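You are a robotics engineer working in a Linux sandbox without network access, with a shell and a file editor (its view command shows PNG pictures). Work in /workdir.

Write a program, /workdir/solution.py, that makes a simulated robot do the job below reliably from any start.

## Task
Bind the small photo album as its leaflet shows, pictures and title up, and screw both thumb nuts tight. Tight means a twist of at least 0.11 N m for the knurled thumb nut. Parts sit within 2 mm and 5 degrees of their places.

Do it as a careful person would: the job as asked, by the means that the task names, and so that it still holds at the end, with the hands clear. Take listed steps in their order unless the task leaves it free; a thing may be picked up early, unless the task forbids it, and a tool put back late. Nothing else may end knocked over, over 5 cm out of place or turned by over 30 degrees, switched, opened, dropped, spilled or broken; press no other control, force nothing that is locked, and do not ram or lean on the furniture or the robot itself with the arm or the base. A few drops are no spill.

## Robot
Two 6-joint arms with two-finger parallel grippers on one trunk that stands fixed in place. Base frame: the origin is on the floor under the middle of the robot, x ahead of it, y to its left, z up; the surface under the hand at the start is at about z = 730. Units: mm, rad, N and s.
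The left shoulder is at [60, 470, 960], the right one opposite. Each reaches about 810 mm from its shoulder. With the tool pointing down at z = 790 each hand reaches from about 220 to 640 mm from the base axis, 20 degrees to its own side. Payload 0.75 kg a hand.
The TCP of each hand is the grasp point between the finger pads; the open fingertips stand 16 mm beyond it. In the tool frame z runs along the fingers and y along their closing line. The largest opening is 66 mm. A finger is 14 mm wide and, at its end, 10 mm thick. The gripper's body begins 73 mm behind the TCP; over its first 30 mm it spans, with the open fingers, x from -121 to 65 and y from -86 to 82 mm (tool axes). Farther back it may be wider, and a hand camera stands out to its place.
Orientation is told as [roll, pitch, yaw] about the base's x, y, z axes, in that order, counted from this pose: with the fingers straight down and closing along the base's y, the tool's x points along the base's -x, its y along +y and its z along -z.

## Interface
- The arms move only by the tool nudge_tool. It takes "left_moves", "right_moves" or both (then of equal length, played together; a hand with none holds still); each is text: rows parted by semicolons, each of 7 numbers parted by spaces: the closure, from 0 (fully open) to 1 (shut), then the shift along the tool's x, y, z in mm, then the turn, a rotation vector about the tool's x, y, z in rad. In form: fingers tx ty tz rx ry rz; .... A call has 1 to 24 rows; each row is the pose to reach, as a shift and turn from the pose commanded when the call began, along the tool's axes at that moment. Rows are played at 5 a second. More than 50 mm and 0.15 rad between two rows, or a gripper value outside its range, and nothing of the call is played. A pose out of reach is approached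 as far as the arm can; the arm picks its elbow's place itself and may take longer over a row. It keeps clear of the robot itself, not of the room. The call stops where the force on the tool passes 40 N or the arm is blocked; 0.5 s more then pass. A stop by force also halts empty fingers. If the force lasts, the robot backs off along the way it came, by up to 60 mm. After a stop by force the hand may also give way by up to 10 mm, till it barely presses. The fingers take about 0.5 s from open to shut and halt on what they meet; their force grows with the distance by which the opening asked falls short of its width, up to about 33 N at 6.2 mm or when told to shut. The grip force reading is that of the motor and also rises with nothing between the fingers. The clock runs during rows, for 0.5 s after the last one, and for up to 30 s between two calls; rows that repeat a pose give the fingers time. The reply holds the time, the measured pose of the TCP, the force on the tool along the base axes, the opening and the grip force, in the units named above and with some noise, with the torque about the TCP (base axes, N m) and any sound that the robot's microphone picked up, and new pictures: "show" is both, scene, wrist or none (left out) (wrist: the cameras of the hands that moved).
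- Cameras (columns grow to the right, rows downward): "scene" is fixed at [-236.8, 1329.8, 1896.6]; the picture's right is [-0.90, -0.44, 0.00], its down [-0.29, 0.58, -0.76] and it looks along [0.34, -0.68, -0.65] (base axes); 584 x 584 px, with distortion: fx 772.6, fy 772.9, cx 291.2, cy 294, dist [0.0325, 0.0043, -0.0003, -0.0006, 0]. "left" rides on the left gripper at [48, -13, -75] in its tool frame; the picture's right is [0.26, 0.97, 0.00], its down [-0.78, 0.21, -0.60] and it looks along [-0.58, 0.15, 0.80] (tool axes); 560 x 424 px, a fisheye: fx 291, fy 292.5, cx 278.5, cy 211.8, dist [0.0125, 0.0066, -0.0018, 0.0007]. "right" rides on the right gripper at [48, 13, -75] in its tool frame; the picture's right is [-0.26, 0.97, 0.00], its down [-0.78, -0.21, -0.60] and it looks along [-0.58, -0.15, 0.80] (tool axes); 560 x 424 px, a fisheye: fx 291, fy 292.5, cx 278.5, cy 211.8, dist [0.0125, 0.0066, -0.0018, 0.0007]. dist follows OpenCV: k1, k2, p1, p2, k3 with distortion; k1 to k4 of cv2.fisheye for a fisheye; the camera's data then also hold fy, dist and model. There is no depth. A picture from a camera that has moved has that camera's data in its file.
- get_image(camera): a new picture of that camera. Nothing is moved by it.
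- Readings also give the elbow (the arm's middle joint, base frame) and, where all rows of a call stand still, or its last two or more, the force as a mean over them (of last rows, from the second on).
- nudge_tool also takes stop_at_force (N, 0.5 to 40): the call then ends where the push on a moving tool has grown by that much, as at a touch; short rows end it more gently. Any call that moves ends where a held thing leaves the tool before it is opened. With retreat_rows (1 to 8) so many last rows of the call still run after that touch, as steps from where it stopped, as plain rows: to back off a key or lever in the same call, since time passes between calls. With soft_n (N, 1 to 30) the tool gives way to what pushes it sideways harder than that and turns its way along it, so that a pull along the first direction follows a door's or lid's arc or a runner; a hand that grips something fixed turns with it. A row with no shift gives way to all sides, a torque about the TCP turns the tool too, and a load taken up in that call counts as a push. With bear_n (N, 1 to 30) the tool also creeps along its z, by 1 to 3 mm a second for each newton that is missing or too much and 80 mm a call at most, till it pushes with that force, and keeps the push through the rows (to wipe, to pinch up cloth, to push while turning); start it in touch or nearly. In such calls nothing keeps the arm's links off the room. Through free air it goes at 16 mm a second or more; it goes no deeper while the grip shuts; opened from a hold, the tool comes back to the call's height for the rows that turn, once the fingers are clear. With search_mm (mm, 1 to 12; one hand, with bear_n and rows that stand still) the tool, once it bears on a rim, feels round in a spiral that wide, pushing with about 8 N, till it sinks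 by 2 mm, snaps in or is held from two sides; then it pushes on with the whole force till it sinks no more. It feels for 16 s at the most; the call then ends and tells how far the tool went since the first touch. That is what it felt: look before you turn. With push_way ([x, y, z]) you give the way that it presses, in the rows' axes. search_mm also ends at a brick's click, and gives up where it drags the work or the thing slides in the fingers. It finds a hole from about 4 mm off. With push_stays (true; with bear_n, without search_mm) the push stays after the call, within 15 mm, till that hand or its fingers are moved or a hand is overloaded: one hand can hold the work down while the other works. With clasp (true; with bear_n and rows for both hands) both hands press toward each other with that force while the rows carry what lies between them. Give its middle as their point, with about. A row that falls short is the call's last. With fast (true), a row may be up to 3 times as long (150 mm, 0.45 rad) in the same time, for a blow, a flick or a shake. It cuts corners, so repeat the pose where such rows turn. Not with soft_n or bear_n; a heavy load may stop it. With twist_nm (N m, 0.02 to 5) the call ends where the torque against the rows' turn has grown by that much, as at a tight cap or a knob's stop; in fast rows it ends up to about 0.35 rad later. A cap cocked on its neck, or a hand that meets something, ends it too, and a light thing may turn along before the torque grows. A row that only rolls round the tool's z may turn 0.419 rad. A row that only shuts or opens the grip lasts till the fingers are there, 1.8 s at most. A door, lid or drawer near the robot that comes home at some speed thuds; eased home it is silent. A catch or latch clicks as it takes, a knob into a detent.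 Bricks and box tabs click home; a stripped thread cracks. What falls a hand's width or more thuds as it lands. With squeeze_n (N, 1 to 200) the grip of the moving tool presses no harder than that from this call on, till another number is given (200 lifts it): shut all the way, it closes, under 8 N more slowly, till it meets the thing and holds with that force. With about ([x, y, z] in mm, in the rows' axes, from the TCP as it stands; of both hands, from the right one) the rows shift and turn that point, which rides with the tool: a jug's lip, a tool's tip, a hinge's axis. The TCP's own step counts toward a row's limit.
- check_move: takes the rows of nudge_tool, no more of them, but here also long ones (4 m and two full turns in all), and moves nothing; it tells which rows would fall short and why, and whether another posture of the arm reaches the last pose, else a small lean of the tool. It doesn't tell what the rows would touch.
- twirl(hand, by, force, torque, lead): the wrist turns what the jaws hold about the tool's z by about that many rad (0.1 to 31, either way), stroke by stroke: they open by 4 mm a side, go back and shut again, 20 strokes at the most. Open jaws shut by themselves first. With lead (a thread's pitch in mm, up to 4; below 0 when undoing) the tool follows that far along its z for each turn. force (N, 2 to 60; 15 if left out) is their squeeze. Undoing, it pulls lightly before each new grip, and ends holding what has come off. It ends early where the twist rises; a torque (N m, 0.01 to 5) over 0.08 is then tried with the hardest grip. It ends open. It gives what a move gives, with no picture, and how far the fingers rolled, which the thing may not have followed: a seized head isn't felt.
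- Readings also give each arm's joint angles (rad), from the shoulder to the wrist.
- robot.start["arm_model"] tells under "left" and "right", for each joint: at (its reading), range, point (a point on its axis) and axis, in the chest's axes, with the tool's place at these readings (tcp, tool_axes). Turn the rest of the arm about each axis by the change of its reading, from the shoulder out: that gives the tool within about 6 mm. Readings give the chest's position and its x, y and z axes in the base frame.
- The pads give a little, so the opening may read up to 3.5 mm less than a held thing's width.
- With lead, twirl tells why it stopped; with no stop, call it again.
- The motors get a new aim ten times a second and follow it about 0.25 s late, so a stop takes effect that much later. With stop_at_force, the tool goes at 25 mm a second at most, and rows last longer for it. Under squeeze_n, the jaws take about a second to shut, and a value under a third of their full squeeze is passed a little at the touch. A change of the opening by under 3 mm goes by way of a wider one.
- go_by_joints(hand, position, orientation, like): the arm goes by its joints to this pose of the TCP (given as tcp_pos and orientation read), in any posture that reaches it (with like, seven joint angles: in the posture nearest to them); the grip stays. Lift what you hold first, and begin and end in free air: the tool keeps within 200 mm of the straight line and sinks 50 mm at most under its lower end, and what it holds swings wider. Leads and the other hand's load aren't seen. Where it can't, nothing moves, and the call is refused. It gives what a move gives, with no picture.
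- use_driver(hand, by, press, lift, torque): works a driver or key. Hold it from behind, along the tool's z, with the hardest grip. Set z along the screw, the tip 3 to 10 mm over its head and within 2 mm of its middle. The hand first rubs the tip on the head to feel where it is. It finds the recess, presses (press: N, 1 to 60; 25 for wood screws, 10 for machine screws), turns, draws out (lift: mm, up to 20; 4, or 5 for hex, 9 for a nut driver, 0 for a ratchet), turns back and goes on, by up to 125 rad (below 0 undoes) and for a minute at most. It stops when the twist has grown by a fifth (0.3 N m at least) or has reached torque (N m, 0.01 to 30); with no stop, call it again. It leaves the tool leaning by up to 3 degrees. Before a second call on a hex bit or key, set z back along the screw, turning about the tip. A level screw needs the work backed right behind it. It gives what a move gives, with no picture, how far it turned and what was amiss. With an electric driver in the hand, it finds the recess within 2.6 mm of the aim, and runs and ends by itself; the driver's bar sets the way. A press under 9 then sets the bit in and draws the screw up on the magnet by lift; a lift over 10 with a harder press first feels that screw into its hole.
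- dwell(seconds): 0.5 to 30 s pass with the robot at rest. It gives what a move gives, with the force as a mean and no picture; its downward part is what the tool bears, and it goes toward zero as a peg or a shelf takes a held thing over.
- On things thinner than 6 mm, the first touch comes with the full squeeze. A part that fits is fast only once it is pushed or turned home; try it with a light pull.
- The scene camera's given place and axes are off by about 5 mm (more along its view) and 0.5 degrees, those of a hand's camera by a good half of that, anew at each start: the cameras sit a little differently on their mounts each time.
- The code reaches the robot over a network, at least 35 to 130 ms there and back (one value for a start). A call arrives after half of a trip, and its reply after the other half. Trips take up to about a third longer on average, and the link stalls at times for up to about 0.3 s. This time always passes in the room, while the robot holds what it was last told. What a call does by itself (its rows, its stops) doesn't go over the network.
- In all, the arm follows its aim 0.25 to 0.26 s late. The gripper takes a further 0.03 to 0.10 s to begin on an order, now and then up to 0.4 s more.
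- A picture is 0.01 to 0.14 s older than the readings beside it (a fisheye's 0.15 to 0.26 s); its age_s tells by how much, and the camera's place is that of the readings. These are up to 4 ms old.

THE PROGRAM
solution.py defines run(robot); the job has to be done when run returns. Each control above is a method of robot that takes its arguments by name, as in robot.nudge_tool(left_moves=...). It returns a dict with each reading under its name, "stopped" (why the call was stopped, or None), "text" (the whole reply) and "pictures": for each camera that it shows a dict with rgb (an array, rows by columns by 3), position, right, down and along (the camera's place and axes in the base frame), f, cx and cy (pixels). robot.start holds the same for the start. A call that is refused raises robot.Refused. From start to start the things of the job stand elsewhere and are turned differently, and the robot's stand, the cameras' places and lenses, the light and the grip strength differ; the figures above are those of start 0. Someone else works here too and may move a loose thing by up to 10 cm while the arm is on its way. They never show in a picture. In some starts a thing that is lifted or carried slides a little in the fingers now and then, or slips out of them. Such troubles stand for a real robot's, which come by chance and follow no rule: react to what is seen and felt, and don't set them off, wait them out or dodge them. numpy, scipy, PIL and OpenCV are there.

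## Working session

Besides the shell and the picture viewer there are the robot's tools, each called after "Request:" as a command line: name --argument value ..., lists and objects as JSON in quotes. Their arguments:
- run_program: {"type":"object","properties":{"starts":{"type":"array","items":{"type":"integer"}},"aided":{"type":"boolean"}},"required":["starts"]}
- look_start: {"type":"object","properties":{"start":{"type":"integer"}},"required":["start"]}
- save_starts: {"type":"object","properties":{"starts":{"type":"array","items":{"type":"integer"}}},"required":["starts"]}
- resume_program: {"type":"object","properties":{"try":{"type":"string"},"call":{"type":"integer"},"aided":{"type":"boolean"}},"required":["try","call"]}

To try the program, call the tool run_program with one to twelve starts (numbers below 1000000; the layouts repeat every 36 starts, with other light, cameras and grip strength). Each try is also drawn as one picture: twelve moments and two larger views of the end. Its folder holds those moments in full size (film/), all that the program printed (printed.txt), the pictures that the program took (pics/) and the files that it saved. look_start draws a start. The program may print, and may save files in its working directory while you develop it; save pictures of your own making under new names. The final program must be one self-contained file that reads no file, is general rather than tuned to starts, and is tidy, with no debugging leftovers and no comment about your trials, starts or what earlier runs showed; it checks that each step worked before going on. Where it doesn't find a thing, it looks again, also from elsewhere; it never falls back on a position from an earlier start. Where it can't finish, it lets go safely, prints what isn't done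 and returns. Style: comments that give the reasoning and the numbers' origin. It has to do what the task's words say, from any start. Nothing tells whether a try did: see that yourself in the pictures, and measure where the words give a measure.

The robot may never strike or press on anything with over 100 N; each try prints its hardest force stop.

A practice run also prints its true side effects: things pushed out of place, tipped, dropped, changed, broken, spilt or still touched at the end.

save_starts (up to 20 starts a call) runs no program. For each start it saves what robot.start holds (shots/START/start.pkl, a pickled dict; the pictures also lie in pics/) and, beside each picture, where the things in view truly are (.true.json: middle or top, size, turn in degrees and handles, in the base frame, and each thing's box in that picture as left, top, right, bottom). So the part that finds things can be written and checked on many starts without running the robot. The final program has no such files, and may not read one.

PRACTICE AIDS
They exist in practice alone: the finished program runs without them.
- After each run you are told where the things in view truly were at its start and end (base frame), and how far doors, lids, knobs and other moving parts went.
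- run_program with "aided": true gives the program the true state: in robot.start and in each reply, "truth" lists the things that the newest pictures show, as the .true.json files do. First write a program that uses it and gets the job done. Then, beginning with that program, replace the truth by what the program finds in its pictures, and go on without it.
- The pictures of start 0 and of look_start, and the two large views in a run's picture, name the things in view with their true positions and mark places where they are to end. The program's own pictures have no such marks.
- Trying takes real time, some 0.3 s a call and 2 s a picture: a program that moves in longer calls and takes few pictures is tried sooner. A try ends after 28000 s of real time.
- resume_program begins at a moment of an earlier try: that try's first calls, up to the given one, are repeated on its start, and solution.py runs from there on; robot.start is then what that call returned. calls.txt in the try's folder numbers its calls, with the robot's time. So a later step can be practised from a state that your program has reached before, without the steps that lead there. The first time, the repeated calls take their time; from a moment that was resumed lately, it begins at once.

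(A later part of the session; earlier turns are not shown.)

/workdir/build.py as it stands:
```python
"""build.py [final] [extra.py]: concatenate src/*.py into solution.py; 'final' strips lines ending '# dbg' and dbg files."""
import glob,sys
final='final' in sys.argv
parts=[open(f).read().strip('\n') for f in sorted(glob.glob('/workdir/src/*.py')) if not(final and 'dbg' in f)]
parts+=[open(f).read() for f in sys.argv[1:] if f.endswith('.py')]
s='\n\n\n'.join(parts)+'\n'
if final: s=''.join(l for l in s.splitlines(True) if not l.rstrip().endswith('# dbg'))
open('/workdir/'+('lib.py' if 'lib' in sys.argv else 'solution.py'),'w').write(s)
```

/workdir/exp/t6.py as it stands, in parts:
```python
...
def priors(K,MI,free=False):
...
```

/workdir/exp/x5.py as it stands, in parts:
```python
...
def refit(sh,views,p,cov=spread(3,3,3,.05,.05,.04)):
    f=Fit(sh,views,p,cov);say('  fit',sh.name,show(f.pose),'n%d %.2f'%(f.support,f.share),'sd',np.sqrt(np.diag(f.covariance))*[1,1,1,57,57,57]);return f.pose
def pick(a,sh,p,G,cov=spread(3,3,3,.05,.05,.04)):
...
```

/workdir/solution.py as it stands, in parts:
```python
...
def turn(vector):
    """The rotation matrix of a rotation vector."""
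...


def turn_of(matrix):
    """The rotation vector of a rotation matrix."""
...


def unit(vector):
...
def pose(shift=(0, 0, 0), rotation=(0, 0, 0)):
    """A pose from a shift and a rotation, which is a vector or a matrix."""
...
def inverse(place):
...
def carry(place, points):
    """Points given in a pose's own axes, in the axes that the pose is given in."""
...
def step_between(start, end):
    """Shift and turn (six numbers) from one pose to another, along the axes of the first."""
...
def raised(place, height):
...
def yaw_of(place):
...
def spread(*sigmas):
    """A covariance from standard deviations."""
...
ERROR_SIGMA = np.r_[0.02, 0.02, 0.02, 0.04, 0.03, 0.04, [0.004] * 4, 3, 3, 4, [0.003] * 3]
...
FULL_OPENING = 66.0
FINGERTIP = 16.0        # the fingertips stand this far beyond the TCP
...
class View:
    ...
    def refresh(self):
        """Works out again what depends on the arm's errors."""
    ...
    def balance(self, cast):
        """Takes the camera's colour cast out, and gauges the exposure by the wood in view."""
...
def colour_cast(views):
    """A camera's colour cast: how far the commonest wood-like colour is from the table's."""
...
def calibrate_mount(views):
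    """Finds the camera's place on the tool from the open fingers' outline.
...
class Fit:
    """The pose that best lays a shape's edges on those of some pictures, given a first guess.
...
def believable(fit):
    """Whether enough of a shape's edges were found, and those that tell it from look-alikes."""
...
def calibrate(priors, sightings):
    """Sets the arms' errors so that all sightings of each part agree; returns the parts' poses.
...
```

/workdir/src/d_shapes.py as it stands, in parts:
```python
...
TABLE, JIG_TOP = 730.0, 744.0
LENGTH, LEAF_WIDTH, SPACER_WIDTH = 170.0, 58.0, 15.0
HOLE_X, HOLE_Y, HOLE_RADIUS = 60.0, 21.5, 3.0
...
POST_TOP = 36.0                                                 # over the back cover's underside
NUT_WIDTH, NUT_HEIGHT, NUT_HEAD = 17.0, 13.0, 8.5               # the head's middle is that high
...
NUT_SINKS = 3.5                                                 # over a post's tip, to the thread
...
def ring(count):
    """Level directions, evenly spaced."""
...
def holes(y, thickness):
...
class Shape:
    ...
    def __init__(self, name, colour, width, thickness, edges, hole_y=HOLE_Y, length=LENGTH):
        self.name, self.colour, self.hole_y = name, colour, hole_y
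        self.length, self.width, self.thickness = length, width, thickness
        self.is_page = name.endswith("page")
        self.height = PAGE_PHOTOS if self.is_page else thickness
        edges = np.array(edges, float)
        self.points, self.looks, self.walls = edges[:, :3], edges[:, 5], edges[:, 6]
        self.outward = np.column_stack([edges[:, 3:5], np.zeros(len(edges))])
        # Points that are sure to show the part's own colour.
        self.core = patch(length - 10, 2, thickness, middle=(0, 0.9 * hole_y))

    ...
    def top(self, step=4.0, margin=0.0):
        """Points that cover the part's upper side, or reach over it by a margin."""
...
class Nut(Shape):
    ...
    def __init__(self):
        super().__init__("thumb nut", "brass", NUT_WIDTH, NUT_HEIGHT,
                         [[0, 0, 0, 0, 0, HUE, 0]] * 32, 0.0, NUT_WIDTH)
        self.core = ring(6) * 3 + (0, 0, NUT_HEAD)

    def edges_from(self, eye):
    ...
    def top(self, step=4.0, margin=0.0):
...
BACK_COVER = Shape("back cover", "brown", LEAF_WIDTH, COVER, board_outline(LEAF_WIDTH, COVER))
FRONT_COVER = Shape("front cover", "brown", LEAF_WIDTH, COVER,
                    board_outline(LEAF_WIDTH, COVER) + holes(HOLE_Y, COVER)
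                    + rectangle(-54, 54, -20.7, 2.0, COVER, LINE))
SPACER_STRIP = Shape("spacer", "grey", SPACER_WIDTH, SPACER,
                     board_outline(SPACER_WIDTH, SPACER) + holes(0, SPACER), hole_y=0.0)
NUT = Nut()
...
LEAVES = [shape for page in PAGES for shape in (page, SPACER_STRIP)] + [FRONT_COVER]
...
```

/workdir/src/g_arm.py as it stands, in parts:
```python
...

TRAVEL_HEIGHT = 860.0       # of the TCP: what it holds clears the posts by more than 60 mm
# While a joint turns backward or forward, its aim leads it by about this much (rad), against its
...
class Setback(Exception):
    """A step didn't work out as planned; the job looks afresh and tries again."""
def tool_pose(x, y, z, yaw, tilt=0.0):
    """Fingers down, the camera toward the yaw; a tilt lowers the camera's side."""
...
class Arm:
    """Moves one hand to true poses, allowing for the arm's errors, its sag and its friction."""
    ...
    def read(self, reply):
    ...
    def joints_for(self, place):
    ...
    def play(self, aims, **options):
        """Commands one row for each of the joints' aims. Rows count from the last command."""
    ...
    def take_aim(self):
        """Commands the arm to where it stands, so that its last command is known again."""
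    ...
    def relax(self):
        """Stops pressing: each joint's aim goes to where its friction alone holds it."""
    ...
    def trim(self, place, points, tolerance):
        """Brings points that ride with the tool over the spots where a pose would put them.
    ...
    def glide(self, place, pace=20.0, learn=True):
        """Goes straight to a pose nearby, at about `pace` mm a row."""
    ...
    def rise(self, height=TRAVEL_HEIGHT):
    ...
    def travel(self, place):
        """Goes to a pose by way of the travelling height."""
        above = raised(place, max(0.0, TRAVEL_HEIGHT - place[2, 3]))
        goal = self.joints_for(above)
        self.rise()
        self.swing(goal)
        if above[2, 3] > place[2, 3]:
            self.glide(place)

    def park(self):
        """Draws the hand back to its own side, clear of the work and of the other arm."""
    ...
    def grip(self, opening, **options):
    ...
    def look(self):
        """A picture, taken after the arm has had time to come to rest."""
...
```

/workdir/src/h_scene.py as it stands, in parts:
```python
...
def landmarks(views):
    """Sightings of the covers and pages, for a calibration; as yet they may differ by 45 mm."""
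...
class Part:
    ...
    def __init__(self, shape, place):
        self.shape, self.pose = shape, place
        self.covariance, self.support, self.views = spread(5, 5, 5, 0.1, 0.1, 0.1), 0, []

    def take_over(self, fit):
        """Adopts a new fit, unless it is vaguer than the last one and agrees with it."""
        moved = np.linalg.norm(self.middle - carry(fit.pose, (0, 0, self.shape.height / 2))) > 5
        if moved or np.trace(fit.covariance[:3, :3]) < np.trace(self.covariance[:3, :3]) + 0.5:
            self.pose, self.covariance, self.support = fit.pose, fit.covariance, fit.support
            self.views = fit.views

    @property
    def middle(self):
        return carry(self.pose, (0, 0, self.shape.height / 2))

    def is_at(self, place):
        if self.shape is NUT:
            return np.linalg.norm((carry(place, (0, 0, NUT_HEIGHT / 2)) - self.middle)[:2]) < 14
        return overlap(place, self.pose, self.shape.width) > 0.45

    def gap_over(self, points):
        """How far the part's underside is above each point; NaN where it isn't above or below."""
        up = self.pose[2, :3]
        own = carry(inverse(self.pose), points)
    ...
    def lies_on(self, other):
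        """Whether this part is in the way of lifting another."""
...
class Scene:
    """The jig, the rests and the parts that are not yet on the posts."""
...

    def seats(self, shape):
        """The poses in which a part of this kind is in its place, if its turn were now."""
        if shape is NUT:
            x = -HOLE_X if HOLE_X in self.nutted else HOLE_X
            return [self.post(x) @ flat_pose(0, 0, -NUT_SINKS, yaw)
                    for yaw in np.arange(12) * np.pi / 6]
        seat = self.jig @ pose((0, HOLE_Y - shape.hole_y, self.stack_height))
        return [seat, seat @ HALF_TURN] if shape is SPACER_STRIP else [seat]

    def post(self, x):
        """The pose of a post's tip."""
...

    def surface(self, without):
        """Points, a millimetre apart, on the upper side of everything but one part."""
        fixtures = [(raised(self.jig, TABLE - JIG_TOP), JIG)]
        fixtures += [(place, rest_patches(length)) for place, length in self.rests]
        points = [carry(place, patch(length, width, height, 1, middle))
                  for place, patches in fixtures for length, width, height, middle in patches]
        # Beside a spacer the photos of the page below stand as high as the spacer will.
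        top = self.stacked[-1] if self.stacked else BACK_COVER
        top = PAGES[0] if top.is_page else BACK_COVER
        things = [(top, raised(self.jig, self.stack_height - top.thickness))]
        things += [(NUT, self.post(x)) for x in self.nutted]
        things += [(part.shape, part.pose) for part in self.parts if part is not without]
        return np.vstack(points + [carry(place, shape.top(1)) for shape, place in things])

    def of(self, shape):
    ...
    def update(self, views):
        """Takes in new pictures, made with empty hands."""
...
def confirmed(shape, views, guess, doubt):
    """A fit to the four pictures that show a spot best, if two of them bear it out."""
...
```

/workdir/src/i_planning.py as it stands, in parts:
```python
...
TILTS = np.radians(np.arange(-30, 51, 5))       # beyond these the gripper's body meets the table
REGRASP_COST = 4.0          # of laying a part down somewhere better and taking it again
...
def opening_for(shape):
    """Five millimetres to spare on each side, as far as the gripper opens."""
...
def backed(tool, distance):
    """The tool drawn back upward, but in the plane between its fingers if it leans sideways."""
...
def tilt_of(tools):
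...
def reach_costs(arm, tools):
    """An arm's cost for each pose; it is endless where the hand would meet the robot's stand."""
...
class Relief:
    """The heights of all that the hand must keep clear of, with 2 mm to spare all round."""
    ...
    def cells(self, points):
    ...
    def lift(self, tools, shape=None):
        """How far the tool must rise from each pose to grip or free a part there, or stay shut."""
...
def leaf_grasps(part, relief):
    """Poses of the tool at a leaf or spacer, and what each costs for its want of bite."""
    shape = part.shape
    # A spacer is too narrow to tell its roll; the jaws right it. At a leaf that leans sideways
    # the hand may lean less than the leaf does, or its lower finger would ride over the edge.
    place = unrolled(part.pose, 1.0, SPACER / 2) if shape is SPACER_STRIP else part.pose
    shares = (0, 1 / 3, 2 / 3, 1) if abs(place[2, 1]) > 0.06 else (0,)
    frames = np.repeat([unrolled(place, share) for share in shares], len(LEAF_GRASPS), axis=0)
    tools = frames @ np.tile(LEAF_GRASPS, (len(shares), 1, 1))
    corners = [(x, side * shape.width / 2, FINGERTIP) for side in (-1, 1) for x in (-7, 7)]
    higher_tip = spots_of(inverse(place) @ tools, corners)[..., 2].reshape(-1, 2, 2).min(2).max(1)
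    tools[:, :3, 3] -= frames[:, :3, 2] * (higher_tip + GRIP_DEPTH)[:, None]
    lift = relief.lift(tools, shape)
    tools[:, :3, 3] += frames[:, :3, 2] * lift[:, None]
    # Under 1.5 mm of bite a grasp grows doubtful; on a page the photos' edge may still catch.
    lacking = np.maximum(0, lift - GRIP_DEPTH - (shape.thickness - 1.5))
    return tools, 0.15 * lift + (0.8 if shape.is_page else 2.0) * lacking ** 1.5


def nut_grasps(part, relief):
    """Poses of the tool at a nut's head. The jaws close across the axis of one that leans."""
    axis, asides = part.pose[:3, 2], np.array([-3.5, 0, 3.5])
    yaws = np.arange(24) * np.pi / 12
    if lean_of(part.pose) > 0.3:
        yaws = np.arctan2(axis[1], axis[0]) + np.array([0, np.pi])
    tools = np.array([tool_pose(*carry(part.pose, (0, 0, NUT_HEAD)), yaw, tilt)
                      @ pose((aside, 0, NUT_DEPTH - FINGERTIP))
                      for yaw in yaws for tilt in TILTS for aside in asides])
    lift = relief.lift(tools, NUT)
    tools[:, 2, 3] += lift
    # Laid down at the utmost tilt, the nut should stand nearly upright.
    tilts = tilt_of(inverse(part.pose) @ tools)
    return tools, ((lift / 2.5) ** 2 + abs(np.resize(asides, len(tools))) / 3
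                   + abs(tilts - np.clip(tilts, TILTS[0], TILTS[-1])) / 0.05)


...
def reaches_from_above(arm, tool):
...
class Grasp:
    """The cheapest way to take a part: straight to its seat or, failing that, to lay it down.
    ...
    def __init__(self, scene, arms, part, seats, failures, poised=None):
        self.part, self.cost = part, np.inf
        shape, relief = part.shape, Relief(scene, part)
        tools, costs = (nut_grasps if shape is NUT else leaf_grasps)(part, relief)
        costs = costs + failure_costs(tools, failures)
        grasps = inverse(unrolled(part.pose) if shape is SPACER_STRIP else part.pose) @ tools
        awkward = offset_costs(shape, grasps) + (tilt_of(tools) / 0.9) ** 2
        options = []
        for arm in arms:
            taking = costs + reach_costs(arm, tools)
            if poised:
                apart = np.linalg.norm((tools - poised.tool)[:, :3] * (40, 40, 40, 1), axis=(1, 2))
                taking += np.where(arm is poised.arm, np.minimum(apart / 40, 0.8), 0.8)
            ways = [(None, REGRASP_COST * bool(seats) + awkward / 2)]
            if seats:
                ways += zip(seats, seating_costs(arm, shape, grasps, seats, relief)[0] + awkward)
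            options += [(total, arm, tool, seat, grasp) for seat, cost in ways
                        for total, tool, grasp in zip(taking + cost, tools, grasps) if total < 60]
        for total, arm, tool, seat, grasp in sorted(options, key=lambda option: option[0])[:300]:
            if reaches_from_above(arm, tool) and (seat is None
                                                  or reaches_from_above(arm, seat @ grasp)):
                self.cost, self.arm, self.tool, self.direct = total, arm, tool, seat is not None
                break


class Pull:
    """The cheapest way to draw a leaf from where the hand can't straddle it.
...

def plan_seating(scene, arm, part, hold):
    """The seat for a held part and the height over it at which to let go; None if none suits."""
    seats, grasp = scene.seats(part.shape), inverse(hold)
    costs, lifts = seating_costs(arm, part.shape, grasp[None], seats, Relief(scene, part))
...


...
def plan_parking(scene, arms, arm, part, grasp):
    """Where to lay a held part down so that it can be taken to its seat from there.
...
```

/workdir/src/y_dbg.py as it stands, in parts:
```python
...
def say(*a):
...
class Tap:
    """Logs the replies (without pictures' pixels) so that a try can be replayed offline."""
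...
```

```bash
cd /workdir && python - <<'E'
p='src/i_planning.py';s=open(p).read()
s=s.replace("    return tools, 0.15 * lift + (0.8 if shape.is_page else 2.0) * lacking ** 1.5","    return tools, lift, 0.15 * lift + (0.8 if shape.is_page else 2.0) * lacking ** 1.5")
s=s.replace('''"""Poses of the tool at a leaf or spacer, and what each costs for its want of bite."""''','''"""Poses of the tool at a leaf or spacer, what each lacks of the full depth, and its cost."""''')
s=s.replace('''    return tools, ((lift / 2.5) ** 2 + abs(np.resize(asides, len(tools))) / 3
                   + abs(''','''    return tools, lift, ((lift / 2.5) ** 2 + abs(np.resize(asides, len(tools))) / 3
                         + abs(''')
s=s.replace("tools, costs = (nut_grasps","tools, lifts, costs = (nut_grasps")
s=s.replace('''            options += [(total, arm, tool, seat, grasp) for seat, cost in ways
                        for total, tool, grasp in zip(taking + cost, tools, grasps) if total < 60]
        for total, arm, tool, seat, grasp in sorted(options, key=lambda option: option[0])[:300]:
            if reaches_from_above(arm, tool) and (seat is None
                                                  or reaches_from_above(arm, seat @ grasp)):
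                self.cost, self.arm, self.tool, self.direct = total, arm, tool, seat is not None
                break
''','''            options += [(taking[i] + cost[i], arm, seat, i) for seat, cost in ways
                        for i in np.flatnonzero(taking + cost < 60)]
        reaches = functools.cache(lambda arm, i: reaches_from_above(arm, tools[i]))
        for total, arm, seat, i in sorted(options, key=lambda option: option[0])[:600]:
            if reaches(arm, i) and (seat is None or reaches_from_above(arm, seat @ grasps[i])):
                self.cost, self.arm, self.tool, self.lift = total, arm, tools[i], lifts[i]
                self.direct = seat is not None  # dbg
                break
''')
s=s.replace("        self.part, self.cost = part, np.inf\n        shape, relief = part.shape","        self.part, self.wanted, self.cost = part, bool(seats), np.inf\n        shape, relief = part.shape")
s+='''

def choose(scene, arms, failures, poised=None):
    """The next move: the part whose turn it is or else what lies on it or over its seat."""
    shape, options = scene.next_shape, []
    for part in scene.of(shape):
        first, moves = next((other for other in scene.parts if scene.is_over_seat(other)), part), 0
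        while moves < 3 and (upper := [other for other in scene.parts if other.lies_on(first)]):
            first, moves = upper[0], moves + 1
        plan = Grasp(scene, arms, first, scene.seats(shape) * (first.shape is shape), failures, poised)
        if plan.cost > 2 * REGRASP_COST and first.shape is not NUT:
            plan = min(plan, Pull(scene, arms, first, failures), key=lambda plan: plan.cost)
        # A part with few edges found may be half hidden, or not there at all.
        doubtful = part.support < 60 and shape is not NUT
        options.append((plan.cost + 10 * moves + 2 * doubtful, plan))
    cost, plan = min(options, key=lambda option: option[0], default=(np.inf, None))
    return plan if cost < np.inf else None
'''
open(p,'w').write(s)

p='src/h_scene.py';s=open(p).read()
s=s.replace('''    def seats(self, shape):''','''    @property
    def next_shape(self):
        return (LEAVES + [NUT])[len(self.stacked)]

    def seats(self, shape):''')
s=s.replace('''    def surface(self, without):''','''    def offsets(self, shape, place):
        """For each hole of a part at this pose: its distance from its post, and its height over
        the place where it belongs."""
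        seat = min(self.seats(shape), key=lambda seat: -seat[:3, 0] @ place[:3, 0])
        misses = carry(place, shape.holes) - carry(seat, shape.holes)
        return np.linalg.norm(misses[:, :2], axis=1), misses[:, 2]

    def is_threaded(self, part):
        """Whether the part whose turn it is has the posts through its holes."""
        aside, above = self.offsets(part.shape, part.pose)
        below_tips = POST_TOP - self.stack_height - 3 if part.shape is not NUT else 4.0
        return (part.shape is self.next_shape and aside.max() < 3 and part.pose[2, 2] > 0.95
                and -4 < above.min() and above.max() < below_tips)

    def is_over_seat(self, part):
        """Whether a loose part reaches over the stack."""
        points = carry(inverse(self.jig), carry(part.pose, part.shape.top()))
        over = (abs(points[:, :2]) < (LENGTH / 2 + 2, LEAF_WIDTH / 2 + 2)).all(1)
        return (over & (points[:, 2] > self.stack_height + 1)).any()

    def surface(self, without):''')
open(p,'w').write(s)

p='src/d_shapes.py';s=open(p).read()
s=s.replace('''        # Points that are sure''','''        self.holes = np.array([(x, hole_y, 0) for x in (-HOLE_X, HOLE_X)])
        # Points that are sure''')
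s=s.replace("        self.core = ring(6) * 3 + (0, 0, NUT_HEAD)\n","        self.holes, self.core = np.zeros((1, 3)), ring(6) * 3 + (0, 0, NUT_HEAD)\n")
open(p,'w').write(s)

p='src/g_arm.py';s=open(p).read()
s=s.replace("TRAVEL_HEIGHT = 860.0       # of the TCP: what it holds clears the posts by more than 60 mm","TRAVEL_HEIGHT = 875.0       # of the TCP: what it holds clears the robot's stand and the posts")
s=s.replace('''        above = raised(place, max(0.0, TRAVEL_HEIGHT - place[2, 3]))
        goal = self.joints_for(above)
''','''        ways = [raised(place, max(0.0, TRAVEL_HEIGHT - less - place[2, 3])) for less in (0, 20, 40)]
        above = next((way for way in ways if self.reaches(way)), ways[0])
        goal = self.joints_for(above)
''')
open(p,'w').write(s)
E
cat > src/j_survey.py <<'E'
# ------------------------------------------------------------------------------ looking around

# Stations of the tool as x and y from the jig, height, yaw and tilt; y and yaw are mirrored for
# the right arm. The camera looks back past the fingers, away from the side that its yaw tells.
OVERVIEW = [(-75, 330, 980, np.pi, -0.25), (65, 330, 980, np.pi, -0.2), (185, 300, 960, np.pi, 0),
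            (65, 480, 980, np.pi / 2, -0.1), (65, 330, 980, np.pi / 2, 0),
            (65, 170, 960, np.pi / 2, 0)]
AT_THE_JIG = [(0, 20, 880, np.pi / 2, 0), (0, 40, 860, np.pi / 2, 0.3),
              (30, 10, 880, -np.pi / 2, -0.2), (50, 40, 900, np.pi, 0)]
AHEAD = np.array([335.0, 0.0])      # the middle of the space that both arms reach


class Hands:
    """Both arms. They take turns, because one that is close by bends the other's way."""

    def __init__(self, robot):
        self.arms = [Arm(robot, side) for side in ("left", "right")]
        self.arm, self.priors = self.arms[1], {}
        for arm in self.arms:
            arm.take_aim()

    def use(self, arm):
        if arm is not self.arm:
            self.arm.park()
            self.arm = arm

    def look_from(self, x, y, z, yaw, tilt):
        """A picture from this station or the nearest within reach, in a list; else none."""
        arm = self.arm
        home = np.array([360, 0.6 * arm.kinematics.shoulder[1]])
        for share, swerve in itertools.product(np.arange(0, 0.9, 0.08), (0, 0.3, -0.3)):
            place = tool_pose(*((x, y) + share * (home - (x, y))), z, yaw + swerve, tilt)
            if arm.reaches(place):
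                arm.travel(place)
                return [arm.look()]
        return []

    def tour(self, arm, stations, origin):
        """Pictures from some stations. The table ends sooner on the right than on the left."""
        self.use(arm)
        arm.grip(FULL_OPENING)
        side, scale = (1, 1.0) if arm.side == "left" else (-1, 0.55)
        return [view for x, y, z, yaw, tilt in stations for view in
                self.look_from(origin[0] + x, origin[1] + side * scale * y, z, side * yaw, tilt)]

    def gauge_camera(self, views):
        """Learns a camera's place on the tool and its colour cast from its first pictures."""
        arm = self.arm
        arm.kinematics.errors[10:], information = calibrate_mount(views)
        prior = np.diag(ERROR_SIGMA ** -2.0)
        prior[10:, 10:] = np.linalg.inv(np.linalg.inv(information)
                                        + spread(0.3, 0.3, 0.3, 0.001, 0.001, 0.001))
        self.priors[arm.kinematics] = (arm.kinematics.errors.copy(), prior)
        for view in views:
            view.refresh()
        arm.cast = colour_cast(views)
        for view in views:
            view.balance(arm.cast)

    def survey(self):
        """Looks over the table with both hands, learns the arms' errors and finds the parts."""
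        views, origin = [], AHEAD
        for arm in self.arms:
            own = self.tour(arm, OVERVIEW, origin)
            self.gauge_camera(own)
            views += own
            origin = self.find_jig(views, origin)[:2, 3]
            views += self.tour(arm, AT_THE_JIG, origin)
        scene = Scene(self.find_jig(views, origin))
        scene.update(views)
        return scene

    def find_jig(self, views, origin):
        """Calibrates the arms with these pictures, and with more if they don't show the jig."""
        for shift in ((0, -120), (60, 100), (-40, -200), None):
            sightings = landmarks(views)
            if sum(sighting.key is BACK_COVER for sighting in sightings) >= 2:
                places = calibrate(self.priors, sightings)
                say('calibrated', len(sightings), 'misfit', np.percentile([s.misfit for s in sightings], [50, 80, 95]), show(places[BACK_COVER]))  # dbg
                for view in views:
                    view.refresh()
                return places[BACK_COVER]
            if shift:
                views += self.tour(self.arm, OVERVIEW[-2:] + AT_THE_JIG[-1:], origin + shift)
        raise Setback("the jig with the back cover isn't to be seen")

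    def look_at(self, scene, spot):
        """Looks at a spot from three sides, with the arm that is nearer to it."""
        self.use(min(self.arms, key=lambda arm: np.linalg.norm(arm.kinematics.shoulder - spot)
                     - 60 * (arm is self.arm)))
        self.arm.grip(FULL_OPENING)
        toward = self.arm.kinematics.shoulder - spot
        yaws = np.arctan2(toward[1], toward[0]) + np.array([-0.9, 0, 0.9])
        scene.update([view for yaw in yaws for view in self.look_from(
            spot[0] + 60 * np.cos(yaw), spot[1] + 60 * np.sin(yaw), 910, yaw, 0)])

    def search(self, scene, attempt):
        """Looks over the whole table again, each time from other places and other sides."""
        shift = 45 * ring(5)[2 * attempt % 5, :2]
        stations = [(x, y, z - 40, yaw + 0.5 * (-1) ** attempt, tilt) for x, y, z, yaw, tilt in OVERVIEW]
        stations += [(0, 330, 920, 0, 0), (0, 130, 920, 0.3, 0), (170, 90, 920, 2.4, 0.2)]
        for arm in sorted(self.arms, key=lambda arm: arm is not self.arm):
            scene.update(self.tour(arm, stations, scene.jig[:2, 3] + shift))
E
cat > src/k_job.py <<'E'
# ------------------------------------------------------------------------------------- the job

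# Where to aim, relative to the posts, when a part has met their tips instead of going on.
RETRIES = [(0, 0), (0, 0), (0, 1.6), (0, -1.6), (1.6, 0), (-1.6, 0)]


class Job(Hands):
    """Does one step after another, each chosen by what the pictures show at that time."""

    def __init__(self, robot):
        super().__init__(robot)
        self.scene, self.failures, self.searches = None, [], 0
        self.part, self.hold = None, None       # what is in the hand, and how

    @property
    def done(self):
        return self.scene is not None and len(self.scene.nutted) == 2

    def step(self):
        if self.scene is None:
            self.scene = self.survey()
            tell(self.scene)  # dbg
        threaded = [part for part in self.scene.parts if self.scene.is_threaded(part)]
        if threaded:
            return self.fasten(threaded[0])
        plan = choose(self.scene, self.arms, self.failures)
        if plan is None:
            self.searches += 1
            say('search for', self.scene.next_shape.name)  # dbg
            self.search(self.scene, self.searches)
            tell(self.scene)  # dbg
            return
        plan = self.approach(plan)
        if isinstance(plan, Pull):
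            self.pull(plan)
        elif plan:
            self.take(plan)
            if not (plan.wanted and self.seat()):
                self.lay_down()

    def approach(self, plan):
        """Looks at a part from close by. Returns the plan as it then stands, if it still holds."""
        self.use(plan.arm)
        say('PLAN', describe(plan))  # dbg
        self.arm.grip(FULL_OPENING)
        height = max(40, Relief(self.scene, None).lift(plan.tool[None], FRONT_COVER)[0] + 15)
        self.arm.travel(backed(plan.tool, height + 55))
        views = [self.arm.look()]
        self.arm.glide(backed(plan.tool, height))
        self.scene.update(views + [self.arm.look()])
        anew = choose(self.scene, self.arms, self.failures, plan)
        say('  anew', describe(anew))  # dbg
        if anew is None or anew.arm is not plan.arm or anew.part is not plan.part:
            return None
        step = step_between(plan.tool, anew.tool)
        if np.linalg.norm(step[:3]) > 35 or np.linalg.norm(step[3:]) > 0.4:
            return None
        if anew.part.views[0] not in self.scene.latest:
            self.failures.append(anew.tool)
        return anew

    def take(self, plan):
        arm, part, shape = self.arm, plan.part, plan.part.shape
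        arm.grip(opening_for(shape))
        arm.glide(backed(plan.tool, 28), 10)
        arm.glide(backed(plan.tool, 14), 6)
        arm.trim(backed(plan.tool, 14), [(0, 0, FINGERTIP)], 0.9)
        self.failures.append(plan.tool)
        # Fingers that can't reach the full depth are pressed lightly on what is beneath them.
        arm.glide(backed(plan.tool, -min(plan.lift, 2.0)), 5, learn=False)
        say('  down', sb(plan.tool, arm.tool))  # dbg
        arm.grip(0, squeeze_n=200)
        say('  closed', arm.opening, sb(plan.tool, arm.tool))  # dbg
        if not self.may_hold(shape):
            raise Setback(f"the fingers missed the {shape.name}")
        self.part, self.hold = part, centred(shape, inverse(arm.tool) @ part.pose, arm.opening)
        arm.glide(backed(arm.tool, 45), 8)
        self.measure_hold()
        self.failures.pop()
        self.scene.ground.free[self.scene.ground.cells(carry(part.pose, shape.top(2, 6)))] = 1

    def may_hold(self, shape):
        """Whether the opening suits a part; a page may be held by its photos, 36 mm wide."""
        least = 30 if shape.is_page else shape.width - 5
        return least < self.arm.opening < shape.width + 3

    def measure_hold(self):
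        """Measures how the part sits in the fingers; it may have slid or pitched in them."""
        arm, shape = self.arm, self.part.shape
        view = arm.look()
        if not self.may_hold(shape):
            raise Setback(f"the {shape.name} has slipped out")
        doubts = ([spread(2, 0.5, 1, 0.01, 0.01, 0.01)] if shape is NUT else
                  [spread(3, 1, 2, 0.06, 0.06, 0.015), spread(10, 2, 6, 0.15, 0.25, 0.03)])
        for doubt in doubts:
            fit = Fit(shape, [view], arm.tool @ self.hold, doubt)
            say('  hold', sb(self.hold, inverse(arm.tool) @ fit.pose), 'n%d %.2f' % (fit.support, fit.share), arm.opening)  # dbg
            if believable(fit) and fit.share > 0.5:
                break
        if not believable(fit):
            raise Setback(f"the {shape.name} isn't to be seen in the fingers")
        self.hold = inverse(arm.tool) @ fit.pose

    def let_go(self, place):
        """Opens the fingers and draws back; the part is taken to lie at this pose."""
        arm, part = self.arm, self.part
        arm.relax()
        arm.grip(opening_for(part.shape))
        self.part = None
        part.put_at(place)
        arm.glide(backed(arm.tool, 50), 8)
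        arm.grip(FULL_OPENING)
        return part

    def seat(self):
        """Threads the held part on the posts. Returns False if it can't be done with this hold."""
        arm, scene, shape = self.arm, self.scene, self.part.shape
        tips = NUT_SINKS if shape is NUT else POST_TOP - scene.stack_height     # over the seat
        plan = plan_seating(scene, arm, self.part, self.hold)
        if plan is None:
            return False
        seat = plan[0]

        def at(height, aside=(0, 0)):
            return pose((*aside, height)) @ seat @ inverse(self.hold)

        arm.travel(at(tips + 35))
        self.measure_hold()
        for aside in RETRIES:
            plan = plan_seating(scene, arm, self.part, self.hold, [seat])
            if plan is None:
                break
            arm.glide(at(tips + 14, aside), 7)
            arm.glide(at(tips + 5, aside), 4)
            self.measure_hold()
            arm.trim(at(tips + 5, aside), carry(self.hold, shape.holes), 0.6)
            say('  over', sb(raised(seat, tips + 5), arm.tool @ self.hold))  # dbg
            arm.glide(at(tips - 8, aside), 3, learn=False)
            self.measure_hold()
            say('  in', sb(raised(seat, tips), arm.tool @ self.hold), scene.offsets(shape, arm.tool @ self.hold))  # dbg
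            if scene.offsets(shape, arm.tool @ self.hold)[1].max() < tips - (2 if shape is NUT else 3.5):
                if shape is not NUT:
                    arm.glide(at(plan[1]), 4, learn=False)
                    say('  low', sb(seat, arm.tool @ self.hold), 'lift %.1f' % plan[1])  # dbg
                self.inspect(self.let_go(seat))
                return True
            arm.glide(raised(arm.tool, 20), 6, learn=False)
        arm.rise()
        return False

    def inspect(self, part):
        """Measures where a part that was just let go has come to lie."""
        views = [self.arm.look()]
        self.arm.glide(backed(self.arm.tool, 40))
        views.append(self.arm.look())
        fit = confirmed(part.shape, views, part.pose, spread(2, 2, 3, 0.04, 0.04, 0.02))
        say('  PLACED', part.shape.name, fit and (sb(part.pose, fit.pose), round(fit.support), round(fit.share, 2)))  # dbg
        if fit:
            part.take_over(fit)
        else:
            self.scene.parts.remove(part)
            self.look_at(self.scene, part.middle)

    def fasten(self, part):
        """Takes a part that is on the posts into the album."""
        scene = self.scene
        if part.shape is NUT:
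            x = min((-HOLE_X, HOLE_X), key=lambda x: np.linalg.norm(scene.post(x)[:3, 3] - part.middle))
            self.screw(scene.post(x))
            scene.nutted.append(x)
        else:
            if scene.offsets(part.shape, part.pose)[1].max() > 2.5:
                self.press_down(part)
            scene.stacked.append(part.shape)
        scene.parts.remove(part)
        self.failures.clear()
        say('DONE', part.shape.name)  # dbg

    def upright_over(self, spot):
        """Takes the arm that best reaches a spot, and returns its tool's pose, fingertips there."""
        places = [tool_pose(*spot + (0, 0, FINGERTIP), yaw) for yaw in np.arange(8) * np.pi / 4]
        options = [(reach_costs(arm, place[None])[0] + 0.1 * (arm is not self.arm), arm, place)
                   for arm in self.arms for place in places if arm.reaches(place, raised(place, 60))]
        if not options:
            raise Setback("no hand reaches the posts")
        _, arm, place = min(options, key=lambda option: option[0])
        self.use(arm)
        return place

    def press_down(self, part):
        """Pushes a leaf that hangs on the posts down, beside the hole that is higher."""
        say('  press down', self.scene.offsets(part.shape, part.pose))  # dbg
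        higher = max(part.shape.holes, key=lambda hole: carry(part.pose, hole)[2])
        spot = carry(part.pose, higher * (0.6, 1, 1))
        place = self.upright_over(np.r_[spot[:2], JIG_TOP + self.scene.stack_height])
        self.arm.grip(0)
        self.arm.travel(raised(place, 45))
        self.arm.glide(raised(place, -2), 4, learn=False)
        self.arm.glide(raised(place, 45), 10)

    def lay_down(self):
        """Lays the held part where it is out of the way and easy to take again."""
        arm, part = self.arm, self.part
        grasp = inverse(self.hold)
        if part.shape is NUT:       # as nearly upright as the hand can set it down
            grasp = (tool_pose(0, 0, NUT_HEAD + 1.5, 0, np.clip(tilt_of(grasp), TILTS[0], TILTS[-1]))
                     @ pose(-carry(self.hold, (0, 0, NUT_HEAD))))
        place = plan_parking(self.scene, self.arms, arm, part, grasp)
        say('  lay down', place is not None and show(place))  # dbg
        if place is None:
            place, grasp = part.pose, inverse(self.hold)
        arm.travel(backed(place @ grasp, 45))
        if part.shape is not NUT:
            self.measure_hold()
            grasp = inverse(self.hold)
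        arm.glide(backed(place @ grasp, 14), 10)
        arm.glide(place @ grasp, 5, learn=False)
        self.let_go(place)

    def pull(self, plan):
        arm = self.arm
        self.failures.append(plan.tool)
        arm.grip(0)
        # The fingers go in and out along their own length, under the edge of the robot's stand.
        arm.glide(plan.tool @ pose((0, 0, -40)), 10)
        arm.glide(plan.tool @ pose((0, 0, -12)), 8)
        arm.glide(raised(plan.tool, -1.5), 4, learn=False)
        say('  hook', sb(plan.tool, arm.tool))  # dbg
        arm.glide(pose(plan.way) @ raised(plan.tool, -1.5), 6, learn=False)
        arm.glide(pose(-0.15 * plan.way) @ raised(arm.tool, 8), 6, learn=False)
        arm.glide(raised(arm.tool, 50))
        self.scene.parts.remove(plan.part)
        self.look_at(self.scene, plan.part.middle + plan.way / 2)

    def screw(self, post):
        self.screw_dbg(post)

    def recover(self):
        """After a setback: gets clear, lays down what is still held and looks at what has become."""
        arm = self.arm
        arm.take_aim()
        arm.grip(0 if self.part else min(FULL_OPENING, arm.opening + 8))
        spot = carry(arm.tool, (0, 0, FINGERTIP))
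        if self.part and not self.may_hold(self.part.shape):
            self.scene.parts.remove(self.part)
            self.part = None
        arm.rise()
        if self.part:
            self.lay_down()
        elif self.scene:
            self.look_at(self.scene, spot)
            tell(self.scene)  # dbg


def centred(shape, hold, opening):
    """A hold as the jaws make it: they turn a part square and push it to their middle."""
    if shape is NUT:
        return pose((0, -carry(hold, (0, 0, NUT_HEAD))[1], 0)) @ hold
    side = np.sign(hold[1, 1])
    along = unit(hold[:3, 0] * (1, 0, 1))
    across = (0, side, 0) if shape is SPACER_STRIP else unit(hold[:3, 1] - hold[:3, 1] @ along * along)
    # A page that is held by its photos sits off the middle; the pads give by about 1.3 mm.
    aside = side * max(0.0, shape.width - opening - 1.3) / 2 * shape.is_page
    return pose((hold[0, 3], aside, hold[2, 3]),
                np.column_stack([along, across, np.cross(along, across)]))


def run(robot):
    robot = Tap(robot)  # dbg
    job, setbacks, shaken = Job(robot), 0, False
    for _ in range(70):
        try:
            if shaken:
                job.recover()
            shaken = False
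            job.step()
        except (Setback, robot.Refused) as setback:
            say('SETBACK', setback)  # dbg
            setbacks, shaken = setbacks + 1, True
        if job.done or setbacks > 6 or job.searches > 2:
            break
    job.arm.park()
    print(len(job.scene.stacked), job.scene.nutted, 'setbacks', setbacks, 'calls', robot.n, 'cpu %.0f' % time.process_time())  # dbg
E
cat >> src/y_dbg.py <<'E'


def show(p):
    return np.r_[p[:3, 3], np.degrees(turn_of(p[:3, :3] @ turn((0, 0, -yaw_of(p))))[:2]), np.degrees(yaw_of(p))].round(1)


def sb(a, b):
    s = step_between(a, b)
    return np.r_[s[:3], np.degrees(s[3:])].round(1)


def tell(scene):
    say('  scene:', '; '.join('%s %s n%d' % (p.shape.name[:3], show(p.pose).round().astype(int).tolist(), p.support) for p in scene.parts),
        '| rests', [show(r)[[0, 1, 5]].round().astype(int).tolist() for r, _ in scene.rests])


def describe(p):
    if p is None:
        return 'None'
    g = inverse(p.part.pose) @ p.tool
    return '%s %s %s cost %.1f at %s n%d off %.0f tilt %.0f %s' % (
        type(p).__name__, p.part.shape.name, p.arm.side, p.cost, show(p.part.pose), p.part.support, carry(g, (0, 0, 16))[0] * -np.sign(g[1, 1]),
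        np.degrees(tilt_of(p.tool)), 'lift %.1f %s' % (p.lift, 'direct' * p.direct) if isinstance(p, Grasp) else p.way)


def screw_dbg(self, post):
    place = self.upright_over(post[:3, 3] - (0, 0, 2.5))
    arm = self.arm
    sign = np.sign(arm.kinematics.axes[5, 2])
    goal = arm.joints_for(place)
    place = place @ pose(rotation=(0, 0, -(2.85 * sign - goal[5]) * sign))
    arm.grip(28)
    arm.travel(raised(place, 30))
    for h in (14, 7, 0):
        arm.glide(raised(place, h), 4)
    arm.trim(place, [(0, 0, 10)], .4)
    arm.relax()
    say('  screw', arm.side, arm.joints[5], sb(place, arm.tool))

    def roll(to, pace=.4):
        n = int(abs(to - arm.aim[5]) / pace) + 1
        return arm.play([np.r_[arm.aim[:5], x] for x in np.linspace(arm.aim[5], to, n + 1)[1:]] + [np.r_[arm.aim[:5], to]] * 3)
    tight = 0
    for i in range(12):
        arm.grip(0, squeeze_n=12)
        arm.grip(0)
        if i < 2:
            arm.glide(raised(arm.tool, -4), 2, learn=False)
        for x in (0, -2.9):
            r = roll(x * sign)
            lag = (arm.aim - arm.joints)[5] * -sign
            say('   ', i, x, (arm.tool - place)[:3, 3], 'lag %.0f' % (lag * 1e3), r[arm.side + '_ft_torque'], r[arm.side + '_wrist_force'], arm.opening, r[arm.side + '_gripper_force'], r.get('sound'))
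            if lag > .015:
                tight += 1
        if i < 2:
            arm.relax()
        arm.grip(28)
        if tight:
            break
        roll(2.85 * sign)
    arm.glide(raised(arm.tool, 50), 8)
    arm.grip(66, squeeze_n=200)
    arm.look()


Job.screw_dbg = screw_dbg
E
python - <<'E'
p='/workdir/src/h_scene.py';s=open(p).read()
s=s.replace('''        self.shape, self.pose = shape, place
        self.covariance, self.support, self.views = spread(5, 5, 5, 0.1, 0.1, 0.1), 0, []
''','''        self.shape, self.support = shape, 0
        self.put_at(place)

    def put_at(self, place):
        self.pose, self.covariance, self.views = place, spread(5, 5, 5, 0.1, 0.1, 0.1), []
''')
open(p,'w').write(s)
p='/workdir/src/k_job.py';s=open(p).read()
s=s.replace('''        if anew.part.views[0] not in self.scene.latest:
            self.failures.append(anew.tool)
''','')
open(p,'w').write(s)
p='/workdir/src/i_planning.py';s=open(p).read()
s=s.replace('''def plan_seating(scene, arm, part, hold):''','''def plan_seating(scene, arm, part, hold, seats=None):''')
s=s.replace("seats, grasp = scene.seats(part.shape), inverse(hold)","seats, grasp = seats or scene.seats(part.shape), inverse(hold)")
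open(p,'w').write(s)
E
python build.py && python -c "
import ast;ast.parse(open('/workdir/solution.py').read())"; python -m pyflakes solution.py 2>&1 | head
```

```text
python3.13: No module named pyflakes
```

Request:
run_program --starts '[4]'

```text
start 4: the program ran to its end; ended at 1480 s after 846 calls; force stops 1, the hardest at 40 N; side effects: none; picture: runs/019_start4/film.png
truly, at the start (base frame, mm): blue album page middle [307.0, 263.0, 751.0], turned -73.0 degrees; album spacer middle [296.0, 309.0, 748.0], turned 85.0 degrees; orange album page middle [520.0, -168.0, 748.0], turned 0.0 degrees; album spacer middle [257.0, 313.0, 731.0], turned -103.0 degrees; yellow album page middle [466.0, 155.0, 749.0], turned -31.0 degrees; album spacer middle [448.0, 346.0, 731.0], turned -89.0 degrees; green album page middle [463.0, -89.0, 748.0], turned 5.0 degrees; album spacer middle [415.0, 255.0, 747.0], turned -90.0 degrees; album front cover middle [520.0, 10.0, 748.0], turned 0.0 degrees; knurled thumb nut middle [284.0, -124.0, 737.0], turned -121.0 degrees; knurled thumb nut middle [389.0, -189.0, 737.0], turned 143.0 degrees; spacer rest middle [348.0, 255.0, 738.0], turned 0.0 degrees; album back cover middle [335.0, 0.0, 762.0], turned -90.0 degrees; page rest middle [520.0, 10.0, 738.0], turned -90.0 degrees; pink mailer right inner wall middle [370.0, 418.0, 731.0], turned to -0.0 degrees (shut 90.0, open 0.0); pink mailer right wall top middle [370.0, 448.0, 731.0], turned to -0.0 degrees (shut 90.0, open 0.0)
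truly, at the end (base frame, mm): blue album page middle [335.0, 0.0, 750.0], turned -90.0 degrees; album spacer middle [357.0, 0.0, 756.0], turned -90.0 degrees; orange album page middle [334.0, 0.0, 755.0], turned -90.0 degrees; album spacer middle [356.0, 0.0, 766.0], turned -90.0 degrees; yellow album page middle [335.0, 1.0, 760.0], turned -90.0 degrees; album spacer middle [356.0, 0.0, 751.0], turned -90.0 degrees; green album page middle [335.0, 0.0, 765.0], turned -90.0 degrees; album spacer middle [356.0, 0.0, 761.0], turned 90.0 degrees; album front cover middle [335.0, 1.0, 770.0], turned -91.0 degrees; knurled thumb nut middle [356.0, 60.0, 778.0], turned -172.0 degrees; knurled thumb nut middle [356.0, -60.0, 778.0], turned 75.0 degrees; pink mailer right outer wall middle [370.0, 479.0, 731.0], turned to -0.0 degrees (shut 90.0, open 0.0); pink mailer right front ear middle [294.0, 489.0, 731.0], turned to -0.0 degrees (shut 90.0, open 0.0); pink mailer right wall top middle [370.0, 448.0, 731.0], turned to -0.0 degrees (shut 90.0, open 0.0); pink mailer right inner wall middle [370.0, 418.0, 731.0], turned to -0.0 degrees (shut 90.0, open 0.0); pink mailer middle [370.0, 595.0, 731.0], turned -90.0 degrees
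truly, parts that move: pink mailer right inner wall turns from 90 (shut) to 0 (open) degrees: -0 at the start, -0 to -0 on the way, -0 at the end; pink mailer right wall top turns from 90 (shut) to 0 (open) degrees: -0 at the start, -0 to -0 on the way, -0 at the end; pink mailer right front ear turns from 90 (shut) to 0 (open) degrees: -0 at the start, -0 to -0 on the way, -0 at the end; pink mailer right outer wall turns from 90 (shut) to 0 (open) degrees: -0 at the start, -0 to -0 on the way, -0 at the end; pink mailer right back ear turns from 90 (shut) to 0 (open) degrees: 0 at the start, 0 to 0 on the way, 0 at the end; pink mailer right lid wing turns from 90 (shut) to 0 (open) degrees: 0 at the start, 0 to 0 on the way, 0 at the end
9 [60.0, -60.0] setbacks 1 calls 846 cpu 86
```

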